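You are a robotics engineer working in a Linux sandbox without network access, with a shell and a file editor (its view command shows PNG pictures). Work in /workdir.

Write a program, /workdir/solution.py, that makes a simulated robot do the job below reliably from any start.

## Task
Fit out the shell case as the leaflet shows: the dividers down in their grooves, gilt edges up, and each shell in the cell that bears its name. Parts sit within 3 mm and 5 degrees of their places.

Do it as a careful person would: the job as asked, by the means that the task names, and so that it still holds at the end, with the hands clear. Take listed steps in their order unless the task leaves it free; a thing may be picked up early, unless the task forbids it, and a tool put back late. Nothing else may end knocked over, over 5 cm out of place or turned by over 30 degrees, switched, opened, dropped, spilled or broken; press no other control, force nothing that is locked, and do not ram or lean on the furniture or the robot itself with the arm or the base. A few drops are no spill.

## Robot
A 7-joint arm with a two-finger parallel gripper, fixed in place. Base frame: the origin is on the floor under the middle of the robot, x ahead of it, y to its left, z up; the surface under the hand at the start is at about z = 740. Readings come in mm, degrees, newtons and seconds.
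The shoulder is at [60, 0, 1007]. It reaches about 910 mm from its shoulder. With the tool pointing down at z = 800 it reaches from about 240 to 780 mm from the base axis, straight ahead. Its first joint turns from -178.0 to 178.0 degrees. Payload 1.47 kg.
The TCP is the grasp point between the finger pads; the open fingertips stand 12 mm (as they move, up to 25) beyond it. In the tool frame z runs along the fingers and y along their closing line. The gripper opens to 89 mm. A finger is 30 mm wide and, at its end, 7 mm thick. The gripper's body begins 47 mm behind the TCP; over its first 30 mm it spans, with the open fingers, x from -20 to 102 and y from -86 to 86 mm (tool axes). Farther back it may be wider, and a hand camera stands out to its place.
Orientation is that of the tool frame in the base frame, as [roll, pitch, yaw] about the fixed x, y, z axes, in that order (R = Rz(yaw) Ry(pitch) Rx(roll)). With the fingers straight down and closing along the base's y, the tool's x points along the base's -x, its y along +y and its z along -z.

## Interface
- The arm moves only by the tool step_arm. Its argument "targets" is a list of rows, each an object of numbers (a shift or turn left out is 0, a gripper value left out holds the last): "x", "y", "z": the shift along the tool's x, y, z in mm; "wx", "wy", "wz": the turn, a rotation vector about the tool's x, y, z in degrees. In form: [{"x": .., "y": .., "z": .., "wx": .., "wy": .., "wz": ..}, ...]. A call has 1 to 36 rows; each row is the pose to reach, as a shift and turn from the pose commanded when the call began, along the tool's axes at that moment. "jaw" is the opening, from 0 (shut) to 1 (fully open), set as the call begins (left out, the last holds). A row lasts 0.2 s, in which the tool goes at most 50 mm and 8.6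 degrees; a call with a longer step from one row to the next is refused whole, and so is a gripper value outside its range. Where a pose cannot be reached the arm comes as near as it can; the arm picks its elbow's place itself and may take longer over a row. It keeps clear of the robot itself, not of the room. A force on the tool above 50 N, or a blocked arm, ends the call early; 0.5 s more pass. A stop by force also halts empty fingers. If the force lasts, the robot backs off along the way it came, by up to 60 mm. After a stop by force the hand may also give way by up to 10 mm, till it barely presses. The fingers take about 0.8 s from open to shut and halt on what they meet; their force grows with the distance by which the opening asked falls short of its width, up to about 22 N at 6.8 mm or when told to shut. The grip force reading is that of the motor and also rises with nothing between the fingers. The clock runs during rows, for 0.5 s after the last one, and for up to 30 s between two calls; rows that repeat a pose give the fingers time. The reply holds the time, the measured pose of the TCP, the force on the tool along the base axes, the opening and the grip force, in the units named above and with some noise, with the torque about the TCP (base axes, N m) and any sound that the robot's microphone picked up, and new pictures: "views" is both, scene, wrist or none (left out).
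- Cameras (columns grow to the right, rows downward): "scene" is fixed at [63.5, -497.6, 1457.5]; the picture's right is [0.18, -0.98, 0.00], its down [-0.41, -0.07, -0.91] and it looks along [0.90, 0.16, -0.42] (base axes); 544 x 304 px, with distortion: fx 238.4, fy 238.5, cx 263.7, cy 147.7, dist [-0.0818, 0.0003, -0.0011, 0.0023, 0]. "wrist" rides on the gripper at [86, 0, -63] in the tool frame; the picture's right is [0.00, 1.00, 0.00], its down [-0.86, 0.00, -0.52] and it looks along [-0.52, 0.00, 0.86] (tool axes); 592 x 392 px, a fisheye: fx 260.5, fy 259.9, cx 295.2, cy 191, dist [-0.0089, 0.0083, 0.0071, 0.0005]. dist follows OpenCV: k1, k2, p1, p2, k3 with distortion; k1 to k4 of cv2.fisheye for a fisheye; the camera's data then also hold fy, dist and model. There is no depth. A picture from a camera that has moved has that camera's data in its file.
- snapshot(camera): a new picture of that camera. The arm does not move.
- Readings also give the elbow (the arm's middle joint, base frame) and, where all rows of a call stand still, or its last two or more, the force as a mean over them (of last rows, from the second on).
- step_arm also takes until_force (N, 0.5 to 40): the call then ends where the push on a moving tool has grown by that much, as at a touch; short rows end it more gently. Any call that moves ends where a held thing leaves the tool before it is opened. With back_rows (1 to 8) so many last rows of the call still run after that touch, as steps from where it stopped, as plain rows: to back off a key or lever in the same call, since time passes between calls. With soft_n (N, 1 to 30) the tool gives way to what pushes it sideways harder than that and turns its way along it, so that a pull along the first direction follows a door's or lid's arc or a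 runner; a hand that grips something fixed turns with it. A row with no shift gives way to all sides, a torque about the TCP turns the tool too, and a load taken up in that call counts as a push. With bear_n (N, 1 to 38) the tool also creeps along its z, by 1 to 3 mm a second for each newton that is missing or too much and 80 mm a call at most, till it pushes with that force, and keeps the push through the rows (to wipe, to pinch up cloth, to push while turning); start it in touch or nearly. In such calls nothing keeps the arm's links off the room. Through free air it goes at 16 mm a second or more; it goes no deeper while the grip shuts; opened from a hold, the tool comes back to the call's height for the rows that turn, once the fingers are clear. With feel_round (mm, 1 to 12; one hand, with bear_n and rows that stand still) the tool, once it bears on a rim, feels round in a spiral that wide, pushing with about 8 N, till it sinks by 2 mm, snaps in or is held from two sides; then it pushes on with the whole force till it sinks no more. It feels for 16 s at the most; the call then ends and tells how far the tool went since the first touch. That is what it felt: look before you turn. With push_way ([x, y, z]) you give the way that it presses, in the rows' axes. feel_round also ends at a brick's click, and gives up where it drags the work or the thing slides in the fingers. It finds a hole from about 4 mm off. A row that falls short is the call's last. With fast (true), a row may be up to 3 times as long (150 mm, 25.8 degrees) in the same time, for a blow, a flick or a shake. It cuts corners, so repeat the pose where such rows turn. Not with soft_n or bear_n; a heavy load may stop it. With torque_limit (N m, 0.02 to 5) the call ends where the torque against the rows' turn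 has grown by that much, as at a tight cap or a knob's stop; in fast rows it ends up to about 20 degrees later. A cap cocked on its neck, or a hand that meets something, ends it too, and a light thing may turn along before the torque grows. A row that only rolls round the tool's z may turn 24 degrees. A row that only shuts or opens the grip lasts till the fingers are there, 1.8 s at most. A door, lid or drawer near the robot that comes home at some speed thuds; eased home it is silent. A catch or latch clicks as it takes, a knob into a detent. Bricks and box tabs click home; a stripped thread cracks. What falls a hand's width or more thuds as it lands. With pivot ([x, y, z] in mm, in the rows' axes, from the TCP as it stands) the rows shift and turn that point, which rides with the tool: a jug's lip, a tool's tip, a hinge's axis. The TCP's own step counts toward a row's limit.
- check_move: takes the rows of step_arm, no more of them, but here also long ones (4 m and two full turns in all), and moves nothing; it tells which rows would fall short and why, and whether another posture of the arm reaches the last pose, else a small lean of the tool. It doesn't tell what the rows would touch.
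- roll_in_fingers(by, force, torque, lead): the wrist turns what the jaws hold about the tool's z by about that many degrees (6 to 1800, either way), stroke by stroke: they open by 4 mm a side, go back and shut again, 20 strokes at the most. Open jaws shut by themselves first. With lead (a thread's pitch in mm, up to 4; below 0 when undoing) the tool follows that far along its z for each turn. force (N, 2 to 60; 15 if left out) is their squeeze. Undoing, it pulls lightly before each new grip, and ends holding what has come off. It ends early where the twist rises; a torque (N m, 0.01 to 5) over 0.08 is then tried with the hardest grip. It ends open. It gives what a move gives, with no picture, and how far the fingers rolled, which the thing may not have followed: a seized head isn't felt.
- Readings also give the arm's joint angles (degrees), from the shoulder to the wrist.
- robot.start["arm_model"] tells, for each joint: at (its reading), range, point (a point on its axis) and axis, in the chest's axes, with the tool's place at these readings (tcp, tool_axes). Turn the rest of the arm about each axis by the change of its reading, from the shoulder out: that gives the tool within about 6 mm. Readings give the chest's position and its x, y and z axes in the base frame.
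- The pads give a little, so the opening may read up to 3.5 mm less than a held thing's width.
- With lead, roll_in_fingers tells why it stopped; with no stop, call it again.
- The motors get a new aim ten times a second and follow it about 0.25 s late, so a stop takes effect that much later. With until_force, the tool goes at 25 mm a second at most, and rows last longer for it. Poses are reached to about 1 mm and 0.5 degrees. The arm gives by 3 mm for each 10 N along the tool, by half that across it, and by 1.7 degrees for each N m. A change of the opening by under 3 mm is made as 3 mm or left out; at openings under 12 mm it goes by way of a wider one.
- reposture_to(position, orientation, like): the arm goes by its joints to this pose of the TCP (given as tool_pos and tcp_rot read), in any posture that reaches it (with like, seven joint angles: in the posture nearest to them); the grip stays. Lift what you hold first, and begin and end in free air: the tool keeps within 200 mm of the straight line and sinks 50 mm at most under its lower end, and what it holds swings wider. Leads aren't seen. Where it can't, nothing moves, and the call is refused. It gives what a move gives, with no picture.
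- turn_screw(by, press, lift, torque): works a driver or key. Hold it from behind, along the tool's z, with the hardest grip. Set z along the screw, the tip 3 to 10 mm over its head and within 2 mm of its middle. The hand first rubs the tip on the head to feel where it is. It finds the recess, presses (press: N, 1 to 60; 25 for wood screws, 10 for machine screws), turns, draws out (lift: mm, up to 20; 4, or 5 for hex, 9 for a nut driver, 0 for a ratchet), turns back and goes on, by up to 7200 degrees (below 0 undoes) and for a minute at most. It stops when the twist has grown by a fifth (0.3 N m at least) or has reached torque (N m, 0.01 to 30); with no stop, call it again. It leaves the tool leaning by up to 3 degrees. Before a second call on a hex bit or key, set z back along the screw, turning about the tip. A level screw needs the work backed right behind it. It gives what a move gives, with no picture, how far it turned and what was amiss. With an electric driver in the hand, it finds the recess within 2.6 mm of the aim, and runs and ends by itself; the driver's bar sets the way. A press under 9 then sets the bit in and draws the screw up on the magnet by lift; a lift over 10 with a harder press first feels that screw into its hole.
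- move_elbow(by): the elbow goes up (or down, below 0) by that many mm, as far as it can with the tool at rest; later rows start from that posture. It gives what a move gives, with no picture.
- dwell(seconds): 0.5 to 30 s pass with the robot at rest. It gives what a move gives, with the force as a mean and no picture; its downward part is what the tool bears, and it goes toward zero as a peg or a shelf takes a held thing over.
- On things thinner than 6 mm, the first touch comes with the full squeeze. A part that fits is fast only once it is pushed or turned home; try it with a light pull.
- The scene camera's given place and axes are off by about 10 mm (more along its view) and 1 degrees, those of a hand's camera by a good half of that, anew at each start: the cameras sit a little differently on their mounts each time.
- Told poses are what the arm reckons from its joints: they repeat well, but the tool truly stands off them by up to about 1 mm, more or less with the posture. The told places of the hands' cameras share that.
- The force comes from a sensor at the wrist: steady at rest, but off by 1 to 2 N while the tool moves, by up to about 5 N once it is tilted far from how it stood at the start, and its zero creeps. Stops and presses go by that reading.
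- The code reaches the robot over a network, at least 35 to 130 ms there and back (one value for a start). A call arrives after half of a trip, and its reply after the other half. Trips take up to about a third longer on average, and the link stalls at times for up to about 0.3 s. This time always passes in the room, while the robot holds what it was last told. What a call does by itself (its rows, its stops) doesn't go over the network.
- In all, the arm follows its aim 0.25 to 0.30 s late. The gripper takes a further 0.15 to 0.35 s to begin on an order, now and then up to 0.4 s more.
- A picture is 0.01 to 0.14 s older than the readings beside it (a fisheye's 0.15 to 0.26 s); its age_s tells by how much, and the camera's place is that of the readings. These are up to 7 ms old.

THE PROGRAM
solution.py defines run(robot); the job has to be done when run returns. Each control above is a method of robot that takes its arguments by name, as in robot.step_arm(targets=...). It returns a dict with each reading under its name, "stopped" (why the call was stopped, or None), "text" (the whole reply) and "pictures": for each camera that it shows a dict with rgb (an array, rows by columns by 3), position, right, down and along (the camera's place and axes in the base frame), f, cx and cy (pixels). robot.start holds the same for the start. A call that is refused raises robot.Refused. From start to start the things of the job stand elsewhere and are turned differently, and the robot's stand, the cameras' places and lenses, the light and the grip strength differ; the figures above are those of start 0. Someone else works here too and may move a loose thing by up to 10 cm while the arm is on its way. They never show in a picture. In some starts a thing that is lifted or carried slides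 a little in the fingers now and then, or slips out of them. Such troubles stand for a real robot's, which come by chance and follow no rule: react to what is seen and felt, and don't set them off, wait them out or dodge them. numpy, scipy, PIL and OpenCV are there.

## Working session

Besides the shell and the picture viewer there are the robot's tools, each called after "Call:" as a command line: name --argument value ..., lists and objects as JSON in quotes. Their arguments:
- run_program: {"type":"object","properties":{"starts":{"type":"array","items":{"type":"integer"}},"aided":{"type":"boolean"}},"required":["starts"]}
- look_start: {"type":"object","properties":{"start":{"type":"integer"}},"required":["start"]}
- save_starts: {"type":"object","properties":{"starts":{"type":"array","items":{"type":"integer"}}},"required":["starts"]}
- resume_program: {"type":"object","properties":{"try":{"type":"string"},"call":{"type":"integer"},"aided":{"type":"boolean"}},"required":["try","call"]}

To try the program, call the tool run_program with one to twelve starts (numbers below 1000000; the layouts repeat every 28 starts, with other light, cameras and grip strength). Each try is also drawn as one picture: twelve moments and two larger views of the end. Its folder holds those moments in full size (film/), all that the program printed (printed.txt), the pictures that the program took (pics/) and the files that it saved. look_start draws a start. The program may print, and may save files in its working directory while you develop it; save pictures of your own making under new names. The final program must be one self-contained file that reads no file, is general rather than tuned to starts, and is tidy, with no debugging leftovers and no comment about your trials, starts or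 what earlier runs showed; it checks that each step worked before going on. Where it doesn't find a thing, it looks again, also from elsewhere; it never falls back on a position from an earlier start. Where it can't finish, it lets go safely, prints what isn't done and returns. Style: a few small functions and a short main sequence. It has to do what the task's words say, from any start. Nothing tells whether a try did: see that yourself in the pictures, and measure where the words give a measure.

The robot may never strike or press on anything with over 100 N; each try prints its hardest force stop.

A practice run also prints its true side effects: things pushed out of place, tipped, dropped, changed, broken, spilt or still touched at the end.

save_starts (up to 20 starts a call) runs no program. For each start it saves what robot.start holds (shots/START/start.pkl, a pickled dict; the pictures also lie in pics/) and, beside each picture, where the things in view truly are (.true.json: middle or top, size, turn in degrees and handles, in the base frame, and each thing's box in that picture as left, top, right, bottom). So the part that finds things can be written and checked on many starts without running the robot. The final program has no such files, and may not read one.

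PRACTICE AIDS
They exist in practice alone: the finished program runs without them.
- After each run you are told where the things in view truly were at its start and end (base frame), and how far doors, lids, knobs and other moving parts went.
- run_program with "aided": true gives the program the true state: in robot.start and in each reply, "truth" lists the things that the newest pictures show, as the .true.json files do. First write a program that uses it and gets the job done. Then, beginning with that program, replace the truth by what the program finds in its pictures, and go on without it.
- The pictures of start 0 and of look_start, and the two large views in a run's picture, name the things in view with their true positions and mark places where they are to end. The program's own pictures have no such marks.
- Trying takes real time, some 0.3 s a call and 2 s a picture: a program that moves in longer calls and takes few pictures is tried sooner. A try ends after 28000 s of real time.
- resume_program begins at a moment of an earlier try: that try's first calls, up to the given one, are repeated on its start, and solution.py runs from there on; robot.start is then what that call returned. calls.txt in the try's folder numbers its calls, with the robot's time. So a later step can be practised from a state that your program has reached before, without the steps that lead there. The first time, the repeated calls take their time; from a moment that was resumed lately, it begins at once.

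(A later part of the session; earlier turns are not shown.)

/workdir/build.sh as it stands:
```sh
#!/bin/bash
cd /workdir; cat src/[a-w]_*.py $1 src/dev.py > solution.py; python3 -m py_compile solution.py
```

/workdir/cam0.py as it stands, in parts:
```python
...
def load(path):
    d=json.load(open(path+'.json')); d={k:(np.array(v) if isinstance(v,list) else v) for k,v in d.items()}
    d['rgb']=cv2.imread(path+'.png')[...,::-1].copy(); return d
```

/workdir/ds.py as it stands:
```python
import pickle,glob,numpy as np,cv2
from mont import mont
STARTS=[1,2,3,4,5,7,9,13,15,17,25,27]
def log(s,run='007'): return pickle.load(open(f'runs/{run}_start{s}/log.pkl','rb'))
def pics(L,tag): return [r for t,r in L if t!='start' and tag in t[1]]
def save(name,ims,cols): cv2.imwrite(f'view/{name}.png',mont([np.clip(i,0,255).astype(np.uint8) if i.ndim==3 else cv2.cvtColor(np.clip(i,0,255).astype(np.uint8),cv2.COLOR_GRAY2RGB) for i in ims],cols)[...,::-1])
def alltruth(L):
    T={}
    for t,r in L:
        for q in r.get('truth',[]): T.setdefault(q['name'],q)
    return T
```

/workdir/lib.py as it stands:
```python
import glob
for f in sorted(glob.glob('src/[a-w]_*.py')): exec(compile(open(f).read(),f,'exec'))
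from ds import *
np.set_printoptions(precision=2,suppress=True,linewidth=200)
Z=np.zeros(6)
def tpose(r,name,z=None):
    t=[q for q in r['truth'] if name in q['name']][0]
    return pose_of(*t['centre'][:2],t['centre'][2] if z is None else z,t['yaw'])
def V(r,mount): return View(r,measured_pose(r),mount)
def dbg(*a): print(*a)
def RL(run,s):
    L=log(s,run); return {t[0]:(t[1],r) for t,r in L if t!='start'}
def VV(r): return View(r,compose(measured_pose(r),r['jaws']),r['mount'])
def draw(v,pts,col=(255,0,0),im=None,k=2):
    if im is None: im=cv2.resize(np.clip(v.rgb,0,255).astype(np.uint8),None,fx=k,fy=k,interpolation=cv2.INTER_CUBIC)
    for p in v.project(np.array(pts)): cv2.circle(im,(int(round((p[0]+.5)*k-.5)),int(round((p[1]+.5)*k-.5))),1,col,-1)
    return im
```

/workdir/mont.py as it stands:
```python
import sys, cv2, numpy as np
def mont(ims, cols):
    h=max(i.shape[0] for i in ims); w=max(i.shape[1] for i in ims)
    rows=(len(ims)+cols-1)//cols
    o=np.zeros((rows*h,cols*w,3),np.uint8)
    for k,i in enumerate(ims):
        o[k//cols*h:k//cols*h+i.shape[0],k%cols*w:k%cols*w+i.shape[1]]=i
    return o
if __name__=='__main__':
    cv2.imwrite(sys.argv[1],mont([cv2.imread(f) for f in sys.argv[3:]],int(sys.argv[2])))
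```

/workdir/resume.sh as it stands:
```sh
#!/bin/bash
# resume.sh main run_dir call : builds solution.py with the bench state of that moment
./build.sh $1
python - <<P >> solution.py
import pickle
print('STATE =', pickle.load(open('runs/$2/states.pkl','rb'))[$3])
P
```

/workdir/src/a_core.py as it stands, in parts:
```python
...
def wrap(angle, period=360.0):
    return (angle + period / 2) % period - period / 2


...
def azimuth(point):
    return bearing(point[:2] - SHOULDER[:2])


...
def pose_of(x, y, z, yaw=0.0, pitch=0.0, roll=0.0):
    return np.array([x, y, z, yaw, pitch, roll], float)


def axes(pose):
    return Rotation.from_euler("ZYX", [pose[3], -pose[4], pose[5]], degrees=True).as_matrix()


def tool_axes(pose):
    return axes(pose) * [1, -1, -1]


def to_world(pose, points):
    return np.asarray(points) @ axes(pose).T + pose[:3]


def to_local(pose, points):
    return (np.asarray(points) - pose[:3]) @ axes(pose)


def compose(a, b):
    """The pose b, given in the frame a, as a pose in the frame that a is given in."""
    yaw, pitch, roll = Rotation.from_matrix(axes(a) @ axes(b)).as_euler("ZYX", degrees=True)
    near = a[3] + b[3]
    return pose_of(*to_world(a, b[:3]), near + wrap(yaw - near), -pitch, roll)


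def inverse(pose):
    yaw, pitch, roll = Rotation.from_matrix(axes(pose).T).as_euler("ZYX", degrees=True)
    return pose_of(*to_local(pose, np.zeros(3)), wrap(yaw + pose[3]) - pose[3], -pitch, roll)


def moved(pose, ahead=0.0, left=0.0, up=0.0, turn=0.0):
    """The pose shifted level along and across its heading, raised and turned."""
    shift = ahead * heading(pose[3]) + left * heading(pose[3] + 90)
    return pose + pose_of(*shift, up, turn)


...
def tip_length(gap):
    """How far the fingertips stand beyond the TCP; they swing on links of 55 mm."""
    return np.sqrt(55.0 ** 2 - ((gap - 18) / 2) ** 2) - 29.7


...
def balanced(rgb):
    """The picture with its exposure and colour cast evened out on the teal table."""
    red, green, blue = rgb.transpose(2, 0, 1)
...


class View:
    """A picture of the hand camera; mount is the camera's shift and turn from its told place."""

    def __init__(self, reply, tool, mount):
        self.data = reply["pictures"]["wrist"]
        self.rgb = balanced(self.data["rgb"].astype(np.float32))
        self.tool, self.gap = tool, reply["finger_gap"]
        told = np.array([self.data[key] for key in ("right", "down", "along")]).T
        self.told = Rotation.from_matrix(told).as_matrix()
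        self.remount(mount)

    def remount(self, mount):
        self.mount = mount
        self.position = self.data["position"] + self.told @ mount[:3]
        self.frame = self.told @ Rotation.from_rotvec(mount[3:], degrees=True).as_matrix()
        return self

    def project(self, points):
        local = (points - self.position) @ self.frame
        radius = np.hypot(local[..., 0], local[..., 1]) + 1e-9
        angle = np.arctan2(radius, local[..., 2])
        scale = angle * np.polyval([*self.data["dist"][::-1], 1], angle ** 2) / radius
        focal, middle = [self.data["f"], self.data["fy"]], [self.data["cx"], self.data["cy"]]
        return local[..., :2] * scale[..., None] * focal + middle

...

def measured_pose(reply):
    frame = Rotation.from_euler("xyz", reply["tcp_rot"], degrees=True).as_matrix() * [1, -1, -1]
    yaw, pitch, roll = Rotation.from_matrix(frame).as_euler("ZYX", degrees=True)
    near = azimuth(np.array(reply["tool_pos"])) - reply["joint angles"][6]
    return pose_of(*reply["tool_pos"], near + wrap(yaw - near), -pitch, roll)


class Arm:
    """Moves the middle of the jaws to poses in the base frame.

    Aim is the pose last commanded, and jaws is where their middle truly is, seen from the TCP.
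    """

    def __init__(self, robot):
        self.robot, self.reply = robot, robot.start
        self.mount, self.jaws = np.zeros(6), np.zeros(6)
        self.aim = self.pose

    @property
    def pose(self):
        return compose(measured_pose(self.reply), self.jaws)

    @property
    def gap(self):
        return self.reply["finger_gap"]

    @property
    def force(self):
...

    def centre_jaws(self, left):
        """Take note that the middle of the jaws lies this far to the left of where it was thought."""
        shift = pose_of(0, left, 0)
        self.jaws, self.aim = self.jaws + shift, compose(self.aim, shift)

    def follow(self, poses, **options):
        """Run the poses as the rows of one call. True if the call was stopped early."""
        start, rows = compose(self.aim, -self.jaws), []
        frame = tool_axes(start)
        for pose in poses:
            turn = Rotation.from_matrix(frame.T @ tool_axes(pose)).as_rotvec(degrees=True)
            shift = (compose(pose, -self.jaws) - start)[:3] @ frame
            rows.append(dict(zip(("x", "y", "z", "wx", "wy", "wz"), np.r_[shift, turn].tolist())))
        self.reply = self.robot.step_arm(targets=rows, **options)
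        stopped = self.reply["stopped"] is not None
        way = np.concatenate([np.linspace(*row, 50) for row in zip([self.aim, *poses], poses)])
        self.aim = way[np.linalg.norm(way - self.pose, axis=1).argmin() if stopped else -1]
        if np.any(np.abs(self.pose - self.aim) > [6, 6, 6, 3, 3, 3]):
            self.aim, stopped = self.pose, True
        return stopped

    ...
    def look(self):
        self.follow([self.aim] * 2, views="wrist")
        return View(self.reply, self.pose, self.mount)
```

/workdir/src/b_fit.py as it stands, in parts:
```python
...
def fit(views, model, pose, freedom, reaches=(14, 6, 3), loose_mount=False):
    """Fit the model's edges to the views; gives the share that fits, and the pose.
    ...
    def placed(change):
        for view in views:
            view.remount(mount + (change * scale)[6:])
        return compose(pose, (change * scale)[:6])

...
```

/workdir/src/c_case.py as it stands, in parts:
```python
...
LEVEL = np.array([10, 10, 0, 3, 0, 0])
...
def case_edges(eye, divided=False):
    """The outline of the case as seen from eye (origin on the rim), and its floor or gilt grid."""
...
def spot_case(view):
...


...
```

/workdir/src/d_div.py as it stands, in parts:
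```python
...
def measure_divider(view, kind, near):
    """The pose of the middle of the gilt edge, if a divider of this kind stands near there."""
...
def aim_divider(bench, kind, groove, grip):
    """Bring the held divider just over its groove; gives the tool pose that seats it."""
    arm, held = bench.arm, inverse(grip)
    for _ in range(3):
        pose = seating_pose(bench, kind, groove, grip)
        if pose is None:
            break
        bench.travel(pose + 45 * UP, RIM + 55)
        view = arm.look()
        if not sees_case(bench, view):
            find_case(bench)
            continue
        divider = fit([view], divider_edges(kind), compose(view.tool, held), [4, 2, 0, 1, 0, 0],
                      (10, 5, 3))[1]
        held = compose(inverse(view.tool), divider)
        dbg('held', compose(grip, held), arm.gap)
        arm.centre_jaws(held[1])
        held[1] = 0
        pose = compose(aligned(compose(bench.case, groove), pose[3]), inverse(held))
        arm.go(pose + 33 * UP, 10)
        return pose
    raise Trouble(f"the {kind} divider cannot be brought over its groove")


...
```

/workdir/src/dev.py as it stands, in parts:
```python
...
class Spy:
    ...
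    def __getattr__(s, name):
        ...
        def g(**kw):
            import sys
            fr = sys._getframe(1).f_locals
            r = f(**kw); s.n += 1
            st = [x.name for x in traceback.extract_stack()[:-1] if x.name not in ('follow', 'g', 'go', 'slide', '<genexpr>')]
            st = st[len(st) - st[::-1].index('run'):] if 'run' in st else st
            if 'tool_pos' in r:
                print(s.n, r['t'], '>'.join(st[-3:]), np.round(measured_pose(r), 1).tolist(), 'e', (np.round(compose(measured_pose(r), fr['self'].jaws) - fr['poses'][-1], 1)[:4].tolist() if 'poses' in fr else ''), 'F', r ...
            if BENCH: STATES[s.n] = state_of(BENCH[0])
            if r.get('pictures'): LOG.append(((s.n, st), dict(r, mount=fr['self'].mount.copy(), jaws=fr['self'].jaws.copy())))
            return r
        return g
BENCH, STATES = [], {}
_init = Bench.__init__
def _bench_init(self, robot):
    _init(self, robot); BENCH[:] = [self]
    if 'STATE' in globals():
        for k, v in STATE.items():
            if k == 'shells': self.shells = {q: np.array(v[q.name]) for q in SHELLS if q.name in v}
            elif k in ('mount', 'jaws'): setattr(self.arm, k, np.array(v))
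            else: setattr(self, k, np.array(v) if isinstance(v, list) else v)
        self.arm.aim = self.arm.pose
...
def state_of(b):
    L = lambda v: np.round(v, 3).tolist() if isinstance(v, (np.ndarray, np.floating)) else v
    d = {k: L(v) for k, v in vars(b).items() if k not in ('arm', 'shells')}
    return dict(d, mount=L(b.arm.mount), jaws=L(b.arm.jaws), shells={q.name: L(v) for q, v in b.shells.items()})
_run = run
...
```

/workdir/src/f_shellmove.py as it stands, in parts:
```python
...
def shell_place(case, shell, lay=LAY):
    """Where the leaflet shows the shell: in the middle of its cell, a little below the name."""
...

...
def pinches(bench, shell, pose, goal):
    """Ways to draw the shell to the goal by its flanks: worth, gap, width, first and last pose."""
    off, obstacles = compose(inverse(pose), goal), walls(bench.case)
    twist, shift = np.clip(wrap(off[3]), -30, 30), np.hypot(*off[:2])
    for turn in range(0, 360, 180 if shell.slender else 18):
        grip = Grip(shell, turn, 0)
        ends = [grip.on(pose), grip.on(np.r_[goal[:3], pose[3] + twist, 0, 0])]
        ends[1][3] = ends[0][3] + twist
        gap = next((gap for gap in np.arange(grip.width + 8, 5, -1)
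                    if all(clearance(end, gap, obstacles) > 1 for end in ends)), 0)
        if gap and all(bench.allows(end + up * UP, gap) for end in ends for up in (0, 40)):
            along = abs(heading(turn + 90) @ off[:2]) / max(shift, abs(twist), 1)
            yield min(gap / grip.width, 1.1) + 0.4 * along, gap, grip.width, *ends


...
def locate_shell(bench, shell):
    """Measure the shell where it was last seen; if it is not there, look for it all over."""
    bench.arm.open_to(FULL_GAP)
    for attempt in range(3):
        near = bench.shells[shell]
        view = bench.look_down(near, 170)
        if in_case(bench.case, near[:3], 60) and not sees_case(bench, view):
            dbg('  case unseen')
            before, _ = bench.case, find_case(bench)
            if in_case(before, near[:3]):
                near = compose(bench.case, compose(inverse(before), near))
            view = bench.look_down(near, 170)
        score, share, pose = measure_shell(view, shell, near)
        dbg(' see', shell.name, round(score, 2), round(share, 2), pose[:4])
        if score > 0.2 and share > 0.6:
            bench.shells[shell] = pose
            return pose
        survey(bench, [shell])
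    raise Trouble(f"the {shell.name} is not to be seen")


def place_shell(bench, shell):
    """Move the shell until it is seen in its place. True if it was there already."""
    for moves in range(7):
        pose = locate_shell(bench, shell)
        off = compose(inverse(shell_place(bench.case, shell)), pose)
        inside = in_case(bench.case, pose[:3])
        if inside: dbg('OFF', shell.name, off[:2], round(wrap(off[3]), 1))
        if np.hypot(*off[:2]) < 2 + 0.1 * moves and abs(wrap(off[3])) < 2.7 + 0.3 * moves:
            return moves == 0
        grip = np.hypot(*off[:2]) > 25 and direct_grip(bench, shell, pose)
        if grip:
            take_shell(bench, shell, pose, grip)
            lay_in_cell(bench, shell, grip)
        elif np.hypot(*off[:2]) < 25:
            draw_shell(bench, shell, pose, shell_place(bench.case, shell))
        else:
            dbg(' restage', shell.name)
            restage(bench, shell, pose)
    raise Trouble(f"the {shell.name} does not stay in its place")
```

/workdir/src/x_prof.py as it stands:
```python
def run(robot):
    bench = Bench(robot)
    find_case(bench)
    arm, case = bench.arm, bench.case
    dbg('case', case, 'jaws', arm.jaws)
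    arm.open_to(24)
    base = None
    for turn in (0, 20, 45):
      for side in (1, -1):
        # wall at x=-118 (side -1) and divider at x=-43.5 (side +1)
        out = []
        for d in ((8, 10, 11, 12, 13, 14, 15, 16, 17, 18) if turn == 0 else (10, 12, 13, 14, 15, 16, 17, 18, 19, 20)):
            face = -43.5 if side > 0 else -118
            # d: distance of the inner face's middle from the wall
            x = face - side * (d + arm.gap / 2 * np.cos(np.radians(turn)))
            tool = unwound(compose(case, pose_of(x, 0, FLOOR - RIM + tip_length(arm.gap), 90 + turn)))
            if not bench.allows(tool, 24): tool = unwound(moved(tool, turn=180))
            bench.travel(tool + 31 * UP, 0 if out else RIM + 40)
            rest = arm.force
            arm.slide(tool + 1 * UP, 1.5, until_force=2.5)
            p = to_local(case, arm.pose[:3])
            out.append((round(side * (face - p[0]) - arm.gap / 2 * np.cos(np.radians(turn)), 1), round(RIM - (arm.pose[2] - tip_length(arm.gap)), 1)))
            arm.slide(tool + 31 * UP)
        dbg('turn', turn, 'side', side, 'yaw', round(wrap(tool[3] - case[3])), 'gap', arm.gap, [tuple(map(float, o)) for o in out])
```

```bash
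cd /workdir && cat > t.py <<'E'
from lib import *
import pickle
st = pickle.load(open('runs/013_start5/states.pkl','rb'))
case0 = np.array(st[736]['case'])
for run in ('015',):
    L = RL(run, 5)
    for k,(s, r) in list(L.items())[::3]:
        v = VV(r)
        share, c = fit([v], lambda e: case_edges(e, True), case0, LEVEL)
        print(k, np.round(v.tool,0), round(share,2), np.round(c[[0,1,3]],2), [ (t['centre'],t['yaw']) for t in r.get('truth',[]) if t['name']=='shell case'])
L = RL('013', 5)
for k,(s, r) in list(L.items()):
    if 'lay_in_cell' in s or 'aim_divider' in s or 'calibrate' in s:
        v = VV(r); v.remount(np.array(st[736]['mount']))
        share, c = fit([v], lambda e: case_edges(e, 'lay_in_cell' in s), case0, LEVEL)
        print(k, s[-3:], np.round(v.tool,0), round(share,2), np.round(c[[0,1,3]],2), [ (t['centre'],t['yaw']) for t in r.get('truth',[]) if t['name']=='shell case'])
E
python t.py
```

```text
5 [439. 237. 887.  32.  15.  -0.] 1.0 [495.98 271.51 180.32] [([495.0, 272.0, 757.0], -180.0)]
39 [521. 308. 827.  34.  15.  -0.] 0.97 [496.11 271.26 180.33] [([495.0, 272.0, 757.0], -180.0)]
85 [520. 307. 827.  34.  15.  -0.] 0.97 [496.25 271.4  180.33] [([495.0, 272.0, 757.0], -180.0)]
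110 [442. 240. 827.  32.  15.  -0.] 0.99 [495.93 271.69 180.34] [([495.0, 272.0, 757.0], -180.0)]
140 [442. 240. 827.  32.  15.  -0.] 0.99 [495.62 271.52 180.35] [([495.0, 272.0, 757.0], -180.0)]
173 [358. 172. 827.  30.  15.  -0.] 0.99 [495.62 271.68 180.35] [([495.0, 272.0, 757.0], -180.0)]
212 [357. 173. 827.  30.  15.   0.] 1.0 [495.77 271.75 180.34] [([495.0, 272.0, 757.0], -180.0)]
244 [516. 182. 826.  22.  15.  -0.] 0.99 [496.09 271.27 180.31] [([495.0, 272.0, 757.0], -180.0)]
274 [515. 182. 827.  22.  15.  -0.] 0.99 [495.86 271.31 180.3 ] [([495.0, 272.0, 757.0], -180.0)]
309 [367. 298. 827.  44.  15.   0.] 1.0 [496.1  272.32 180.32] [([495.0, 273.0, 757.0], -180.0)]
353 [367. 299. 827.  44.  15.  -0.] 1.0 [496.17 272.12 180.3 ] [([495.0, 273.0, 757.0], -180.0)]
387 [362. 234. 827.  38.  15.  -0.] 1.0 [496.01 272.4  180.3 ] [([495.0, 273.0, 757.0], -180.0)]
426 [363. 235. 827.  38.  15.   0.] 1.0 [496.3  272.02 180.3 ] [([495.0, 273.0, 757.0], -180.0)]
461 [444. 303. 827.  38.  15.  -0.] 0.99 [496.22 271.86 180.25] [([495.0, 273.0, 757.0], -180.0)]
502 [443. 304. 826.  38.  15.   0.] 0.83 [496.15 271.79 180.28] [([495.0, 273.0, 757.0], -180.0)]
17 ['calibrate', 'look_from', 'look'] [490. 275. 900. -88.  -0.  -0.] 0.78 [495.68 270.72 180.36] []
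20 ['calibrate', 'look_from', 'look'] [490. 290. 835. -88.   0.   0.] 0.88 [495.81 271.06 180.41] []
24 ['calibrate', 'look_from', 'look'] [468. 252. 835.  32.   0.  -0.] 0.97 [495.75 270.94 180.38] []
27 ['calibrate', 'look_from', 'look'] [490. 265. 920.  32.   0.  -0.] 1.0 [495.89 270.86 180.36] []
29 ['calibrate', 'look_from', 'look'] [499. 260. 900. 152.  -0.  -0.] 0.79 [495.7  270.86 180.41] []
32 ['calibrate', 'look_from', 'look'] [512. 253. 835. 152.   0.   0.] 0.75 [495.74 270.92 180.43] []
59 ['fit_divider', 'aim_divider', 'look'] [500. 236. 825. 180.  25.  -0.] 0.85 [495.92 271.08 180.4 ] []
102 ['fit_divider', 'aim_divider', 'look'] [491. 306. 825.   0.  25.  -0.] 0.89 [495.96 270.63 180.44] []
153 ['fit_divider', 'aim_divider', 'look'] [455. 267. 825.  90.  25.   0.] 0.8 [495.92 271.06 180.4 ] []
198 ['fit_divider', 'aim_divider', 'look'] [536. 267. 825.  90.  25.   0.] 0.78 [495.95 270.75 180.37] []
247 ['place_shell', 'lay_in_cell', 'look'] [577. 206. 811. -89.   0.   0.] 0.83 [495.56 271.48 180.44] []
278 ['place_shell', 'lay_in_cell', 'look'] [491. 206. 814.   0.  -0.   0.] 0.84 [495.96 271.19 180.34] []
283 ['place_shell', 'lay_in_cell', 'look'] [491. 206. 814.   1.   0.   0.] 0.71 [496.09 271.13 180.36] []
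288 ['place_shell', 'lay_in_cell', 'look'] [491. 206. 814.   0.   0.   0.] 0.75 [496.31 270.85 180.36] []
318 ['place_shell', 'lay_in_cell', 'look'] [491. 207. 814.   0.  -0.   0.] 0.81 [496.1  271.05 180.34] []
323 ['place_shell', 'lay_in_cell', 'look'] [491. 207. 814.   1.  -0.   0.] 0.69 [496.42 271.06 180.34] []
328 ['place_shell', 'lay_in_cell', 'look'] [491. 207. 814.   1.  -0.   0.] 0.83 [496.07 271.06 180.34] []
352 ['place_shell', 'lay_in_cell', 'look'] [415. 204. 813.  90.   0.   0.] 0.92 [495.86 271.56 180.41] []
357 ['place_shell', 'lay_in_cell', 'look'] [415. 206. 813.  90.   0.   0.] 0.88 [495.95 271.52 180.41] []
362 ['place_shell', 'lay_in_cell', 'look'] [415. 205. 812.  90.   0.  -0.] 0.92 [496.08 271.5  180.42] []
386 ['place_shell', 'lay_in_cell', 'look'] [415. 206. 812.  90.   0.   0.] 0.81 [495.89 271.66 180.45] []
391 ['place_shell', 'lay_in_cell', 'look'] [415. 206. 813.  90.  -0.   0.] 0.81 [495.88 271.69 180.44] []
396 ['place_shell', 'lay_in_cell', 'look'] [415. 205. 812.  90.  -0.   0.] 0.89 [496.1  271.8  180.44] []
436 ['place_shell', 'lay_in_cell', 'look'] [495. 283. 811.  90.  -0.   0.] 0.92 [495.99 271.19 180.41] []
627 ['place_shell', 'lay_in_cell', 'look'] [414. 274. 813.  90.  -0.  -0.] 0.91 [496.07 271.53 180.39] []
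655 ['place_shell', 'lay_in_cell', 'look'] [589. 345. 814. 180.  -0.   0.] 0.94 [496.15 271.   180.34] []
697 ['place_shell', 'lay_in_cell', 'look'] [495. 344. 813.  90.   0.  -0.] 0.6 [496.38 271.01 180.43] []
725 ['place_shell', 'lay_in_cell', 'look'] [414. 343. 814.   0.   0.  -0.] 0.97 [496.43 271.4  180.33] []
```

```bash
cd /workdir && grep -H held runs/013_*/dbg.txt runs/012_*/dbg.txt | cut -c1-120; cat > t.py <<'E'
from lib import *
import pickle
st = pickle.load(open('runs/013_start5/states.pkl','rb'))
L = RL('013', 5)
ims=[]
for k in (59,102,153,198,247,655):
    s,r = L[k]
    v = View(r, measured_pose(r), np.array(st[736]['mount']))
    g = r['finger_gap']; tip=-tip_length(g)
    pts=[to_world(v.tool,[15,sy*y,z]) for sy in (-1,1) for y in (g/2,g/2+7) for z in np.arange(tip,tip+30,3)]
    im = draw(v,pts,k=4)
    ims.append(im[4*170:4*370,4*195:4*395])
save(np.vstack([np.hstack(ims[:3]),np.hstack(ims[3:])])[::2,::2].copy() if 0 else cv2.resize(np.vstack([np.hstack(ims[:3]),np.hstack(ims[3:])]),None,fx=.66,fy=.66,interpolation=cv2.INTER_AREA),'fing')
E
python t.py; grep -n "def save" -A4 ds.py
```

```text
runs/013_start1/dbg.txt:57 held [ 0.6 -0.7 -0.  -0.3 -0.  -0. ] 5.9
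runs/013_start1/dbg.txt:100 held [-0.2 -0.4 -0.  -0.2 -0.   0. ] 5.9
runs/013_start1/dbg.txt:149 held [-1.5 -0.  -0.  -0.2 -0.   0. ] 5.9
runs/013_start1/dbg.txt:192 held [-1.7  0.3  0.  -0.1 -0.   0. ] 5.9
runs/013_start4/dbg.txt:75 held [ 0.9  1.   0.   0.3 -0.   0. ] 6.1
runs/013_start4/dbg.txt:125 held [ 0.7  0.1  0.   0.2 -0.   0. ] 6.1
runs/013_start4/dbg.txt:201 held [ 0.9 -0.  -0.   0.3 -0.   0. ] 6.1
runs/013_start4/dbg.txt:246 held [ 0.1 -1.5 -0.   0.2 -0.   0. ] 6.1
runs/013_start4/dbg.txt:307 held [-2.6  0.2 -0.   0.2 -0.   0. ] 6.1
runs/013_start4/dbg.txt:382 held [-0.  -0.3  0.   0.1 -0.  -0. ] 6.1
runs/013_start4/dbg.txt:1151 TROUBLE the arm stopped on its way: stopped in row 5: the held thing left the tool; the com
runs/013_start5/dbg.txt:59 held [-3.   0.9 -0.   0.1 -0.   0. ] 5.9
runs/013_start5/dbg.txt:102 held [ 1.1 -1.7 -0.   0.3 -0.  -0. ] 5.9
runs/013_start5/dbg.txt:153 held [-1.8 -0.1  0.  -0.1 -0.  -0. ] 5.9
runs/013_start5/dbg.txt:198 held [-1.6 -0.3  0.   0.1 -0.   0. ] 5.9
runs/013_start7/dbg.txt:59 held [-1.3  0.8 -0.   0.2  0.  -0. ] 6.1
runs/013_start7/dbg.txt:96 TROUBLE the arm stopped on its way: stopped in row 7: the held thing left the tool; the comma
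runs/012_start1/dbg.txt:44 held [ 0.7 -0.8  0.  -0.2 -0.  -0. ] 5.9
runs/012_start1/dbg.txt:84 held [-0.2 -0.1 -0.  -0.1 -0.   0. ] 5.9
runs/012_start1/dbg.txt:162 held [ 0.4 -0.1  0.  -0.1 -0.   0. ] 5.9
runs/012_start4/dbg.txt:62 held [ 1.3  1.5  0.   0.3 -0.   0. ] 6.1
runs/012_start5/dbg.txt:45 held [-2.8  0.6 -0.   0.3 -0.   0. ] 5.9
runs/012_start5/dbg.txt:76 held [ 0.6 -1.5 -0.   0.4 -0.   0. ] 5.9
runs/012_start7/dbg.txt:54 held [-0.2 -0.6 -0.  -0.   0.  -0. ] 6.1
6:def save(name,ims,cols): cv2.imwrite(f'view/{name}.png',mont([np.clip(i,0,255).astype(np.uint8) if i.ndim==3 else cv2.cvtColor(np.clip(i,0,255).astype(np.uint8),cv2.COLOR_GRAY2RGB) for i in ims],cols)[...,::-1])
7-def alltruth(L):
8-    T={}
9-    for t,r in L:
10-        for q in r.get('truth',[]): T.setdefault(q['name'],q)Traceback (most recent call last):
  File "/workdir/t.py", line 13, in <module>
    save(np.vstack([np.hstack(ims[:3]),np.hstack(ims[3:])])[::2,::2].copy() if 0 else cv2.resize(np.vstack([np.hstack(ims[:3]),np.hstack(ims[3:])]),None,fx=.66,fy=.66,interpolation=cv2.INTER_AREA),'fing')
    ~~~~^^^^^^^^^^^^^^^^^^^^^^^^^^^^^^^^^^^^^^^^^^^^^^^^^^^^^^^^^^^^^^^^^^^^^^^^^^^^^^^^^^^^^^^^^^^^^^^^^^^^^^^^^^^^^^^^^^^^^^^^^^^^^^^^^^^^^^^^^^^^^^^^^^^^^^^^^^^^^^^^^^^^^^^^^^^^^^^^^^^^^^^^^^^^^^^^^^^^
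TypeError: save() missing 1 required positional argument: 'cols'
```

```bash
cd /workdir && sed -i '$d' t.py && echo "save('fing',[cv2.resize(i,None,fx=.6,fy=.6,interpolation=cv2.INTER_AREA) for i in ims],3)" >> t.py && python t.py
```

```text
(no output)
```

View /workdir/view/fing.png

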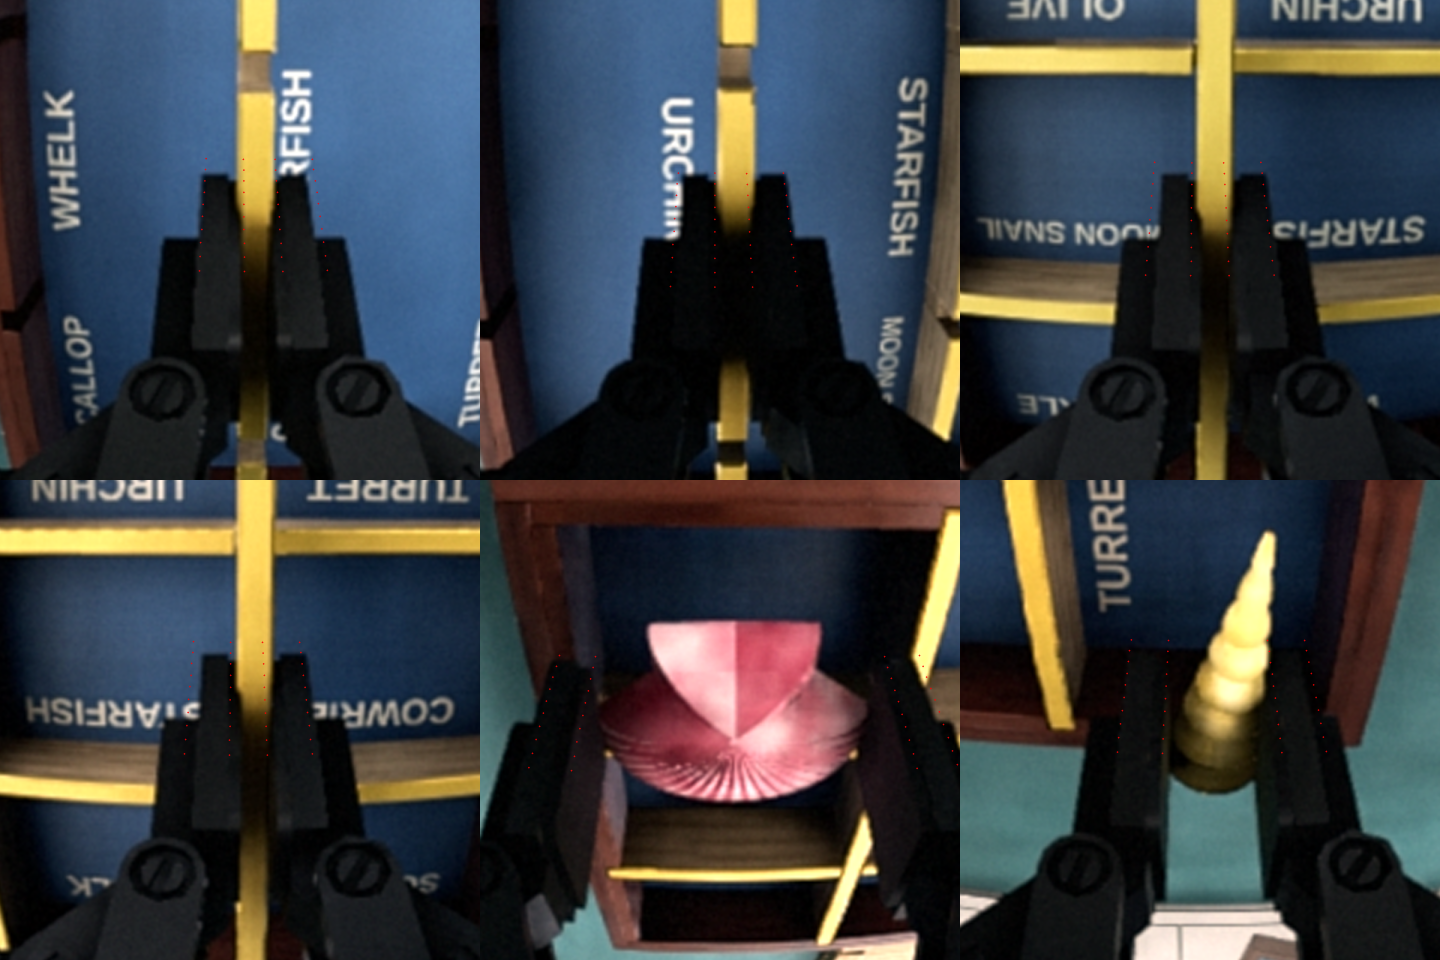

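```bash
cd /workdir && cat > t.py <<'E'
from lib import *
L = RL('013', 5)
np.set_printoptions(precision=2)
for k in list(L)[:34]:
    s,r = L[k]
    d = r['pictures']['wrist']; t = measured_pose(r)
    told = np.array([d[key] for key in ("right", "down", "along")]).T
    loc = axes(t).T @ told
    if k==list(L)[0]: loc0=loc; print(d['position'], d['right'], r['tool_pos'], r['tcp_rot'], [x for x in d])
    print(k, s[-3], np.round(t,0), to_local(t, d['position']), Rotation.from_matrix(loc0.T@loc).as_rotvec(degrees=True), d.get('age_s'))
E
python t.py
```

```text
[ 470.1  408.3 1089.4] [ 0.71 -0.71  0.  ] [442.0, 381.9, 989.9] [179.8, -33.0, 45.1] ['position', 'right', 'down', 'along', 'f', 'cx', 'cy', 'fy', 'dist', 'model', 'age_s', 'rgb']
3 get_bearings [442. 382. 990.  45.  33.  -0.] [86.51 -1.49 62.46] [ 0.  0. -0.] 0.214
7 get_bearings [592.  94. 990.  10.  33.   0.] [87.18 -0.76 62.23] [-0.03  0.08 -0.04] 0.226
11 look_down [446. 238. 896.  32.  25.   0.] [87.12 -1.23 62.55] [-0.04  0.04 -0.03] 0.211
15 look_down [447. 238. 896.  32.  25.  -0.] [86.8  -1.19 62.23] [-0.05  0.03  0.01] 0.228
17 calibrate [490. 275. 900. -88.  -0.  -0.] [86.78  1.36 62.81] [ 0.15  0.08 -0.  ] 0.233
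20 calibrate [490. 290. 835. -88.   0.   0.] [86.78  1.51 62.84] [0.16 0.09 0.  ] 0.211
24 calibrate [468. 252. 835.  32.   0.  -0.] [87.03 -1.18 62.85] [ 0.    0.1  -0.03] 0.224
27 calibrate [490. 265. 920.  32.   0.  -0.] [86.98 -1.27 62.55] [ 0.01  0.09 -0.03] 0.236
29 calibrate [499. 260. 900. 152.  -0.  -0.] [84.59 -0.16 62.75] [ 0.11 -0.06 -0.05] 0.222
32 calibrate [512. 253. 835. 152.   0.   0.] [84.59 -0.02 62.75] [ 0.06 -0.01 -0.04] 0.234
36 look_down [439. 236. 887.  32.  15.  -0.] [87.02 -1.46 62.42] [-0.02  0.08  0.02] 0.213
40 seek [442. 382. 989.  45.  33.  -0.] [86.33 -1.31 62.69] [ 0.03  0.06 -0.02] 0.235
44 look_down [405. 456. 886.  53.  25.   0.] [86.32 -1.67 62.71] [-0.07  0.01 -0.02] 0.238
48 grip_divider [437. 592. 840.  -3.  25.   0.] [87.52 -0.42 62.25] [ 0.01  0.09 -0.05] 0.214
59 fit_divider [500. 236. 825. 180.  25.  -0.] [84.7   0.74 63.56] [ 0.16 -0.1  -0.04] 0.222
69 look_down [440. 235. 887.  32.  15.  -0.] [86.91 -1.1  62.41] [ 0.02  0.02 -0.07] 0.24
79 look_down [439. 234. 887.  32.  15.   0.] [87.43 -1.02 62.34] [0.03 0.08 0.02] 0.211
83 look_down [408. 478. 906.  54.  25.   0.] [86.51 -1.58 62.84] [-0.05  0.04  0.02] 0.226
87 look_down [401. 409. 886.  50.  25.  -0.] [86.48 -1.63 62.82] [ 0.    0.04 -0.  ] 0.233
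93 grip_divider [433. 543. 840.  -3.  25.   0.] [87.55 -0.51 62.12] [0.04 0.11 0.02] 0.224
102 fit_divider [491. 305. 825.   0.  25.  -0.] [87.53 -0.48 62.48] [ 0.08  0.07 -0.04] 0.227
114 look_down [440. 237. 887.  32.  15.  -0.] [87.08 -1.51 62.4 ] [-0.03  0.06  0.03] 0.225
128 look_down [439. 236. 886.  32.  15.  -0.] [87.07 -1.29 62.3 ] [-0.02  0.03 -0.03] 0.211
132 look_down [404. 456. 906.  53.  25.  -0.] [86.43 -1.47 62.86] [-0.03  0.05  0.02] 0.227
136 look_down [400. 410. 887.  50.  25.   0.] [86.53 -1.5  62.6 ] [-0.05  0.03 -0.06] 0.231
142 grip_divider [430. 496. 840.  -3.  25.  -0.] [87.45 -0.42 61.94] [-0.01  0.05  0.02] 0.215
153 fit_divider [455. 266. 825.  90.  25.   0.] [85.54 -1.26 62.93] [-0.05 -0.02  0.01] 0.218
163 look_down [439. 236. 887.  32.  15.   0.] [87.19 -1.27 62.55] [-0.03  0.02 -0.  ] 0.217
173 look_down [439. 237. 886.  32.  15.   0.] [87.1  -1.17 62.7 ] [-0.05  0.04  0.03] 0.216
177 look_down [401. 431. 906.  52.  25.   0.] [86.66 -1.47 62.56] [-0.06  0.03 -0.02] 0.232
181 look_down [399. 410. 887.  50.  25.   0.] [86.56 -1.5  62.56] [-0.03 -0.03 -0.07] 0.229
187 grip_divider [428. 449. 840.  -3.  25.   0.] [87.35 -0.64 62.44] [ 0.01  0.06 -0.02] 0.21
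198 fit_divider [535. 267. 825.  90.  25.   0.] [85.58 -1.48 63.25] [-0.   -0.04 -0.03] 0.214
208 look_down [438. 236. 887.  32.  15.  -0.] [87.2  -1.44 62.77] [-0.    0.06  0.  ] 0.216
```

```bash
cd /workdir && cat > t.py <<'E'
from lib import *
import pickle
for run,sn in (('013',1),('013',4),('013',5),('013',7),('012',7)):
    LL = log(sn, run); r0 = LL[0][1]
    L = RL(run, sn)
    t0 = measured_pose(r0); d = r0['pictures']['wrist']
    P0 = to_local(t0, np.array(d['position'])); F0 = axes(t0).T @ Rotation.from_matrix(np.array([d[key] for key in ("right", "down", "along")]).T).as_matrix()
    def V2(r, mount, new):
        if new:
            t = measured_pose(r); r = dict(r); d = dict(r['pictures']['wrist']); F = axes(t) @ F0
            d.update(position=to_world(t, P0), right=F[:,0], down=F[:,1], along=F[:,2]); r['pictures'] = {'wrist': d}
        return View(r, measured_pose(r), mount)
    for new in (0,1):
        cal = [r for k,(s,r) in L.items() if 'calibrate' in s][1:]
        views = [V2(r, np.zeros(6), new) for r in cal]
        rough = spot_case(views[0])
        share, case = fit(views, case_edges, rough, LEVEL, (20,10,5,3), loose_mount=True)
        m = views[0].mount
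        per = np.array([fit([v], case_edges, case, LEVEL)[1][[0,1,3]] for v in views])
        held=[]
        for k,(s,r) in L.items():
            if 'aim_divider' in s and s[-2]=='aim_divider':
                v = V2(r, m, new); kind='long' if len(held)<2 else 'short'
                near = np.r_[to_world(v.tool,[0,0,0])[:2], 819, v.tool[3],0,0]
                dv = measure_divider(v, kind, near)
                held.append(None if dv is None else round(float(compose(inverse(v.tool), dv)[1]),2))
        print(run, sn, new, round(share,2), case[[0,1,3]], 'mount', m, 'sd', per.std(0), 'held', held)
    print(P0)
E
python t.py
```

```text
Traceback (most recent call last):
  File "/workdir/t.py", line 17, in <module>
    share, case = fit(views, case_edges, rough, LEVEL, (20,10,5,3), loose_mount=True)
                  ~~~^^^^^^^^^^^^^^^^^^^^^^^^^^^^^^^^^^^^^^^^^^^^^^^^^^^^^^^^^^^^^^^^
  File "src/b_fit.py", line 110, in fit
    edges = [model(to_local(place, view.position)) for view in views]
                   ~~~~~~~~^^^^^^^^^^^^^^^^^^^^^^
  File "src/a_core.py", line 67, in to_local
    return (np.asarray(points) - pose[:3]) @ axes(pose)
                                 ~~~~^^^^
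TypeError: 'NoneType' object is not subscriptable
```

```bash
cd /workdir && sed -i "s/if 'calibrate' in s\]\[1:\]/if 'calibrate' in s or s[-3:]==['look_down','look_from','look'] and k<16]/; s/rough = spot_case(views\[0\])/rough = next(c for c in map(spot_case, views) if c is not None)/" t.py && python t.py
```

```text
013 1 0 0.91 [568.47 155.78 172.55] mount [-0.67  3.18 -4.42 -0.7  -0.11  0.53] sd [0.13 0.21 0.03] held [-0.73, None, -1.11, -0.75]
013 1 1 0.91 [568.03 157.01 172.6 ] mount [ 0.84  2.51 -4.92 -0.74 -0.09  0.53] sd [0.11 0.19 0.03] held [0.38, 0.08, 0.14, 0.19]
[85.3   1.55 62.8 ]
013 4 0 0.92 [595.06 302.76  88.52] mount [ 0.05 -0.81 -0.25  0.35  1.38 -0.57] sd [0.17 0.2  0.02] held [0.96, None, None, -0.56, -0.38, -0.72]
013 4 1 0.92 [595.92 303.4   88.5 ] mount [ 0.41 -0.32  0.64  0.38  1.47 -0.52] sd [0.22 0.2  0.02] held [0.05, 0.03, None, -0.05, -0.04, -0.04]
[87.2  0.4 63.2]
013 5 0 0.94 [495.71 270.87   0.38] mount [-3.68 -5.96 -3.79  0.05  0.58 -0.29] sd [0.14 0.11 0.03] held [0.97, None, -0.86, -1.14]
013 5 1 0.94 [494.56 271.78   0.17] mount [-3.3  -7.23 -4.51 -0.02  0.6  -0.1 ] sd [0.1  0.1  0.04] held [0.19, None, 0.48, 0.41]
[84.7  0.3 62.8]
013 7 0 0.95 [605.75   0.92  90.24] mount [-3.4  -1.07  0.68 -0.09 -0.5  -0.82] sd [0.17 0.11 0.02] held [None]
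013 7 1 0.95 [604.94  -0.45  89.88] mount [-4.43 -1.94  0.21 -0.08 -0.74 -0.48] sd [0.16 0.2  0.02] held [None]
[85.3  -1.55 62.8 ]
012 7 0 0.94 [605.81   1.1   89.9 ] mount [-3.52 -1.22  0.77 -0.09 -0.55 -0.5 ] sd [0.17 0.14 0.02] held [-0.54]
012 7 1 0.94 [604.86  -0.48  90.01] mount [-4.93 -1.77  0.28 -0.06 -0.61 -0.57] sd [0.12 0.14 0.04] held [0.27]
[85.3  -1.55 62.8 ]
```

```bash
cd /workdir && python - <<'E'
import re
p='src/a_core.py'; s=open(p).read()
a=s.index('def compose(a, b):'); b=s.index('def moved(')
s=s[:a]+'''def pose_from(position, frame, near=0.0):
    """The pose with these axes; of the yaws that are full turns apart, the one nearest to near."""
    yaw, pitch, roll = Rotation.from_matrix(frame).as_euler("ZYX", degrees=True)
    return pose_of(*position, near + wrap(yaw - near), -pitch, roll)


def compose(a, b):
    """The pose b, given in the frame a, as a pose in the frame that a is given in."""
    return pose_from(to_world(a, b[:3]), axes(a) @ axes(b), a[3] + b[3])


def inverse(pose):
    return pose_from(to_local(pose, np.zeros(3)), axes(pose).T, -pose[3])


def relative(frame, pose):
    return compose(inverse(frame), pose)


'''+s[b:]
a=s.index('class View:'); b=s.index('    def project(')
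s=s[:a]+'''class View:
    """A picture of the hand camera; mount is the camera's pose in the tool's frame."""

    def __init__(self, reply, mount):
        self.data = reply["pictures"]["wrist"]
        self.rgb = balanced(self.data["rgb"].astype(np.float32))
        self.tool, self.gap = measured_pose(reply), reply["finger_gap"]
        self.remount(mount)

    def remount(self, mount):
        camera = compose(self.tool, mount)
        self.mount, self.position, self.frame = mount, camera[:3], axes(camera)

'''+s[b:]
a=s.index('def measured_pose('); b=s.index('    @property\n    def gap')
s=s[:a]+'''def measured_pose(reply):
    frame = Rotation.from_euler("xyz", reply["tcp_rot"], degrees=True).as_matrix() * [1, -1, -1]
    place = np.array(reply["tool_pos"])
    return pose_from(place, frame, azimuth(place) - reply["joint angles"][6])


def told_mount(reply):
    camera = reply["pictures"]["wrist"]
    frame = np.array([camera[key] for key in ("right", "down", "along")]).T
    return relative(measured_pose(reply), pose_from(camera["position"], frame))


class Arm:
    """Moves the tool to poses in the base frame; aim is the pose last commanded."""

    def __init__(self, robot):
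        self.robot, self.reply = robot, robot.start
        self.aim, self.mount = self.pose, told_mount(self.reply)

    @property
    def pose(self):
        return measured_pose(self.reply)

'''+s[b:]
a=s.index('    def centre_jaws'); b=s.index('    def follow(')
s=s[:a]+s[b:]
s=s.replace('''        start, rows = compose(self.aim, -self.jaws), []
        frame = tool_axes(start)
''','''        frame, rows = tool_axes(self.aim), []
''').replace("(compose(pose, -self.jaws) - start)[:3] @ frame","(pose - self.aim)[:3] @ frame").replace("View(self.reply, self.pose, self.mount)","View(self.reply, self.mount)")
open(p,'w').write(s)

p='src/b_fit.py'; s=open(p).read()
s=s.replace("view.remount(mount + (change * scale)[6:])","view.remount(compose(mount, (change * scale)[6:]))")
open(p,'w').write(s)

p='src/d_div.py'; s=open(p).read()
s=s.replace('''        arm.centre_jaws(held[1])
        held[1] = 0
''','').replace("compose(inverse(view.tool), divider)","relative(view.tool, divider)")
open(p,'w').write(s)
p='src/f_shellmove.py'; s=open(p).read()
s=s.replace("compose(inverse(pose), goal)","relative(pose, goal)").replace("compose(inverse(before), near)","relative(before, near)").replace("compose(inverse(shell_place(bench.case, shell)), pose)","relative(shell_place(bench.case, shell), pose)")
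open(p,'w').write(s)

p='src/dev.py'; s=open(p).read()
s=s.replace("compose(measured_pose(r), fr['self'].jaws)","measured_pose(r)").replace(", jaws=fr['self'].jaws.copy()","").replace(", jaws=L(b.arm.jaws)","").replace("elif k in ('mount', 'jaws')","elif k == 'mount'")
s=s.replace("BENCH, STATES = [], {}","BENCH, STATES = [], {}\n_told = told_mount\ndef told_mount(reply): return np.zeros(6) if 'STATE' in globals() else _told(reply)")
open(p,'w').write(s)
p='lib.py'; s=open(p).read()
s=s.replace("def V(r,mount): return View(r,measured_pose(r),mount)\n","").replace("def VV(r): return View(r,compose(measured_pose(r),r['jaws']),r['mount'])","def VV(r): return View(r,r['mount'])")
open(p,'w').write(s)
E
cat > t.py <<'E'
from lib import *
import pickle
for sn in (5,):
    run='013'; LL = log(sn, run); m0 = told_mount(LL[0][1]); L = RL(run, sn); print(m0)
    views = [View(r, m0) for k,(s,r) in L.items() if 'calibrate' in s or s[-3:]==['look_down','look_from','look'] and k<16]
    rough = spot_case(views[0])
    share, case = fit(views, case_edges, rough, LEVEL, (20,10,5,3), loose_mount=True)
    print(share, case, views[0].mount)
    st = pickle.load(open(f'runs/013_start{sn}/states.pkl','rb'))
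    for k in st: st[k]['mount'] = views[0].mount.tolist(); st[k].pop('jaws',0)
    pickle.dump(st, open(f'runs/013_start{sn}/states.pkl','wb'))
E
python t.py; sed -i "s/, 'jaws', arm.jaws//; s/(8, 10, 11, 12, 13, 14, 15, 16, 17, 18)/(11, 12, 12.5, 13, 13.5, 14, 14.5, 15)/; s/(10, 12, 13, 14, 15, 16, 17, 18, 19, 20)/(13, 14, 14.5, 15, 15.5, 16, 16.5, 17, 18)/; s/(0, 20, 45)/(0, 20, 45, 70)/" src/x_prof.py; ./resume.sh src/x_prof.py 013_start5 736
```

```text
[ 84.7    0.3   62.8  -89.96  -0.07 148.93]
0.9445324881141046 [494.56 271.78 774.     0.17  -0.     0.  ] [ 93.22   3.61  62.94 -89.57   0.39 148.91]
```

Call:
resume_program --try "013_start5" --call 736

```text
start 5: the program ran to its end; ended at 1539 s after 253 calls; force stops 0; side effects: none; picture: runs/017_start5/film.png
truly, at the start (base frame, mm): shell case middle [495.0, 272.0, 757.0], turned -180.0 degrees; long divider middle [440.0, 593.0, 760.0], turned -3.0 degrees; long divider middle [437.0, 545.0, 760.0], turned -3.0 degrees; short divider middle [435.0, 498.0, 760.0], turned -3.0 degrees; short divider middle [432.0, 450.0, 760.0], turned -3.0 degrees; small scallop shell middle [470.0, -87.0, 747.0], turned -52.0 degrees; small whelk shell middle [678.0, 197.0, 753.0], turned -118.0 degrees; small cockle shell middle [643.0, 48.0, 750.0], turned 84.0 degrees; small cowrie shell middle [383.0, 10.0, 750.0], turned -73.0 degrees; small red starfish middle [750.0, -18.0, 747.0], turned 170.0 degrees; small moon snail shell middle [555.0, 23.0, 750.0], turned 80.0 degrees; small turret shell middle [703.0, 98.0, 749.0], turned 86.0 degrees; small urchin shell middle [566.0, -166.0, 751.0], turned 41.0 degrees; small olive shell middle [441.0, 87.0, 750.0], turned -111.0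 degrees; divider block middle [436.0, 522.0, 747.0], turned -3.0 degrees; shell case leaflet middle [888.0, 267.0, 873.0], turned -90.0 degrees
truly, at the end (base frame, mm): shell case middle [495.0, 272.0, 757.0], turned -180.0 degrees; long divider middle [495.0, 238.0, 760.0], turned -180.0 degrees; long divider middle [494.0, 307.0, 760.0], turned 0.0 degrees; short divider middle [454.0, 272.0, 760.0], turned 90.0 degrees; short divider middle [535.0, 273.0, 760.0], turned 90.0 degrees; small scallop shell middle [577.0, 208.0, 753.0], turned -178.0 degrees; small whelk shell middle [678.0, 196.0, 753.0], turned -118.0 degrees; small cockle shell middle [414.0, 205.0, 756.0], turned -180.0 degrees; small cowrie shell middle [383.0, 10.0, 750.0], turned -73.0 degrees; small red starfish middle [495.0, 278.0, 753.0], turned -161.0 degrees; small moon snail shell middle [413.0, 275.0, 756.0], turned -180.0 degrees; small turret shell middle [578.0, 347.0, 755.0], turned 171.0 degrees; small urchin shell middle [494.0, 344.0, 757.0], turned -180.0 degrees; small olive shell middle [414.0, 345.0, 756.0], turned -180.0 degrees; shell case leaflet middle [888.0, 267.0, 873.0], turned -90.0 degrees; divider block middle [436.0, 520.0, 747.0], turned -3.0 degrees
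```

```bash
cd /workdir && cat runs/017_start5/dbg.txt
```

```text
5 case [494.6 272.6 774.  180.2  -0.    0. ]
32 turn 0 side 1 yaw 90 gap 24.4 [(10.8, 7.9), (12.6, 7.9), (12.1, 8.1), (12.7, 8.0), (14.0, 25.7), (14.0, 26.8), (14.5, 26.0), (15.9, 25.8)]
59 turn 0 side -1 yaw 90 gap 24.4 [(10.6, 7.8), (11.6, 8.1), (12.3, 8.0), (13.3, 8.2), (13.8, 8.2), (13.8, 8.1), (14.8, 26.6), (15.7, 26.7)]
92 turn 20 side 1 yaw 110 gap 24.4 [(13.3, 8.3), (14.8, 11.3), (15.4, 14.7), (15.4, 25.8), (16.0, 26.4), (16.4, 26.1), (16.6, 25.8), (17.1, 26.0), (18.3, 26.2)]
125 turn 20 side -1 yaw 110 gap 24.4 [(13.2, 8.1), (14.3, 8.6), (14.5, 8.5), (15.7, 10.9), (15.9, 11.8), (16.2, 25.5), (16.7, 25.9), (17.5, 26.0), (18.4, 26.0)]
159 turn 45 side 1 yaw 135 gap 24.4 [(13.2, 0.4), (14.8, 3.0), (14.4, 1.0), (15.1, 26.1), (15.7, 26.3), (16.0, 26.3), (17.0, 26.2), (17.6, 26.2), (18.3, 26.1)]
191 turn 45 side -1 yaw 135 gap 24.4 [(12.8, 0.3), (14.1, 0.4), (14.2, 0.1), (14.4, 0.3), (15.8, 1.5), (16.6, 26.6), (16.9, 26.1), (17.6, 26.1), (18.3, 26.1)]
222 turn 70 side 1 yaw 160 gap 24.4 [(13.0, 0.2), (14.2, 0.0), (15.4, 1.5), (15.4, 0.2), (16.1, 3.1), (16.3, 26.7), (16.5, 25.8), (17.3, 26.2), (18.1, 26.2)]
253 turn 70 side -1 yaw 160 gap 24.4 [(12.7, 0.4), (13.9, 0.2), (14.2, 0.3), (14.7, 0.2), (15.2, 0.3), (15.9, 0.3), (16.4, 1.2), (17.2, 26.2), (18.8, 26.1)]
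```

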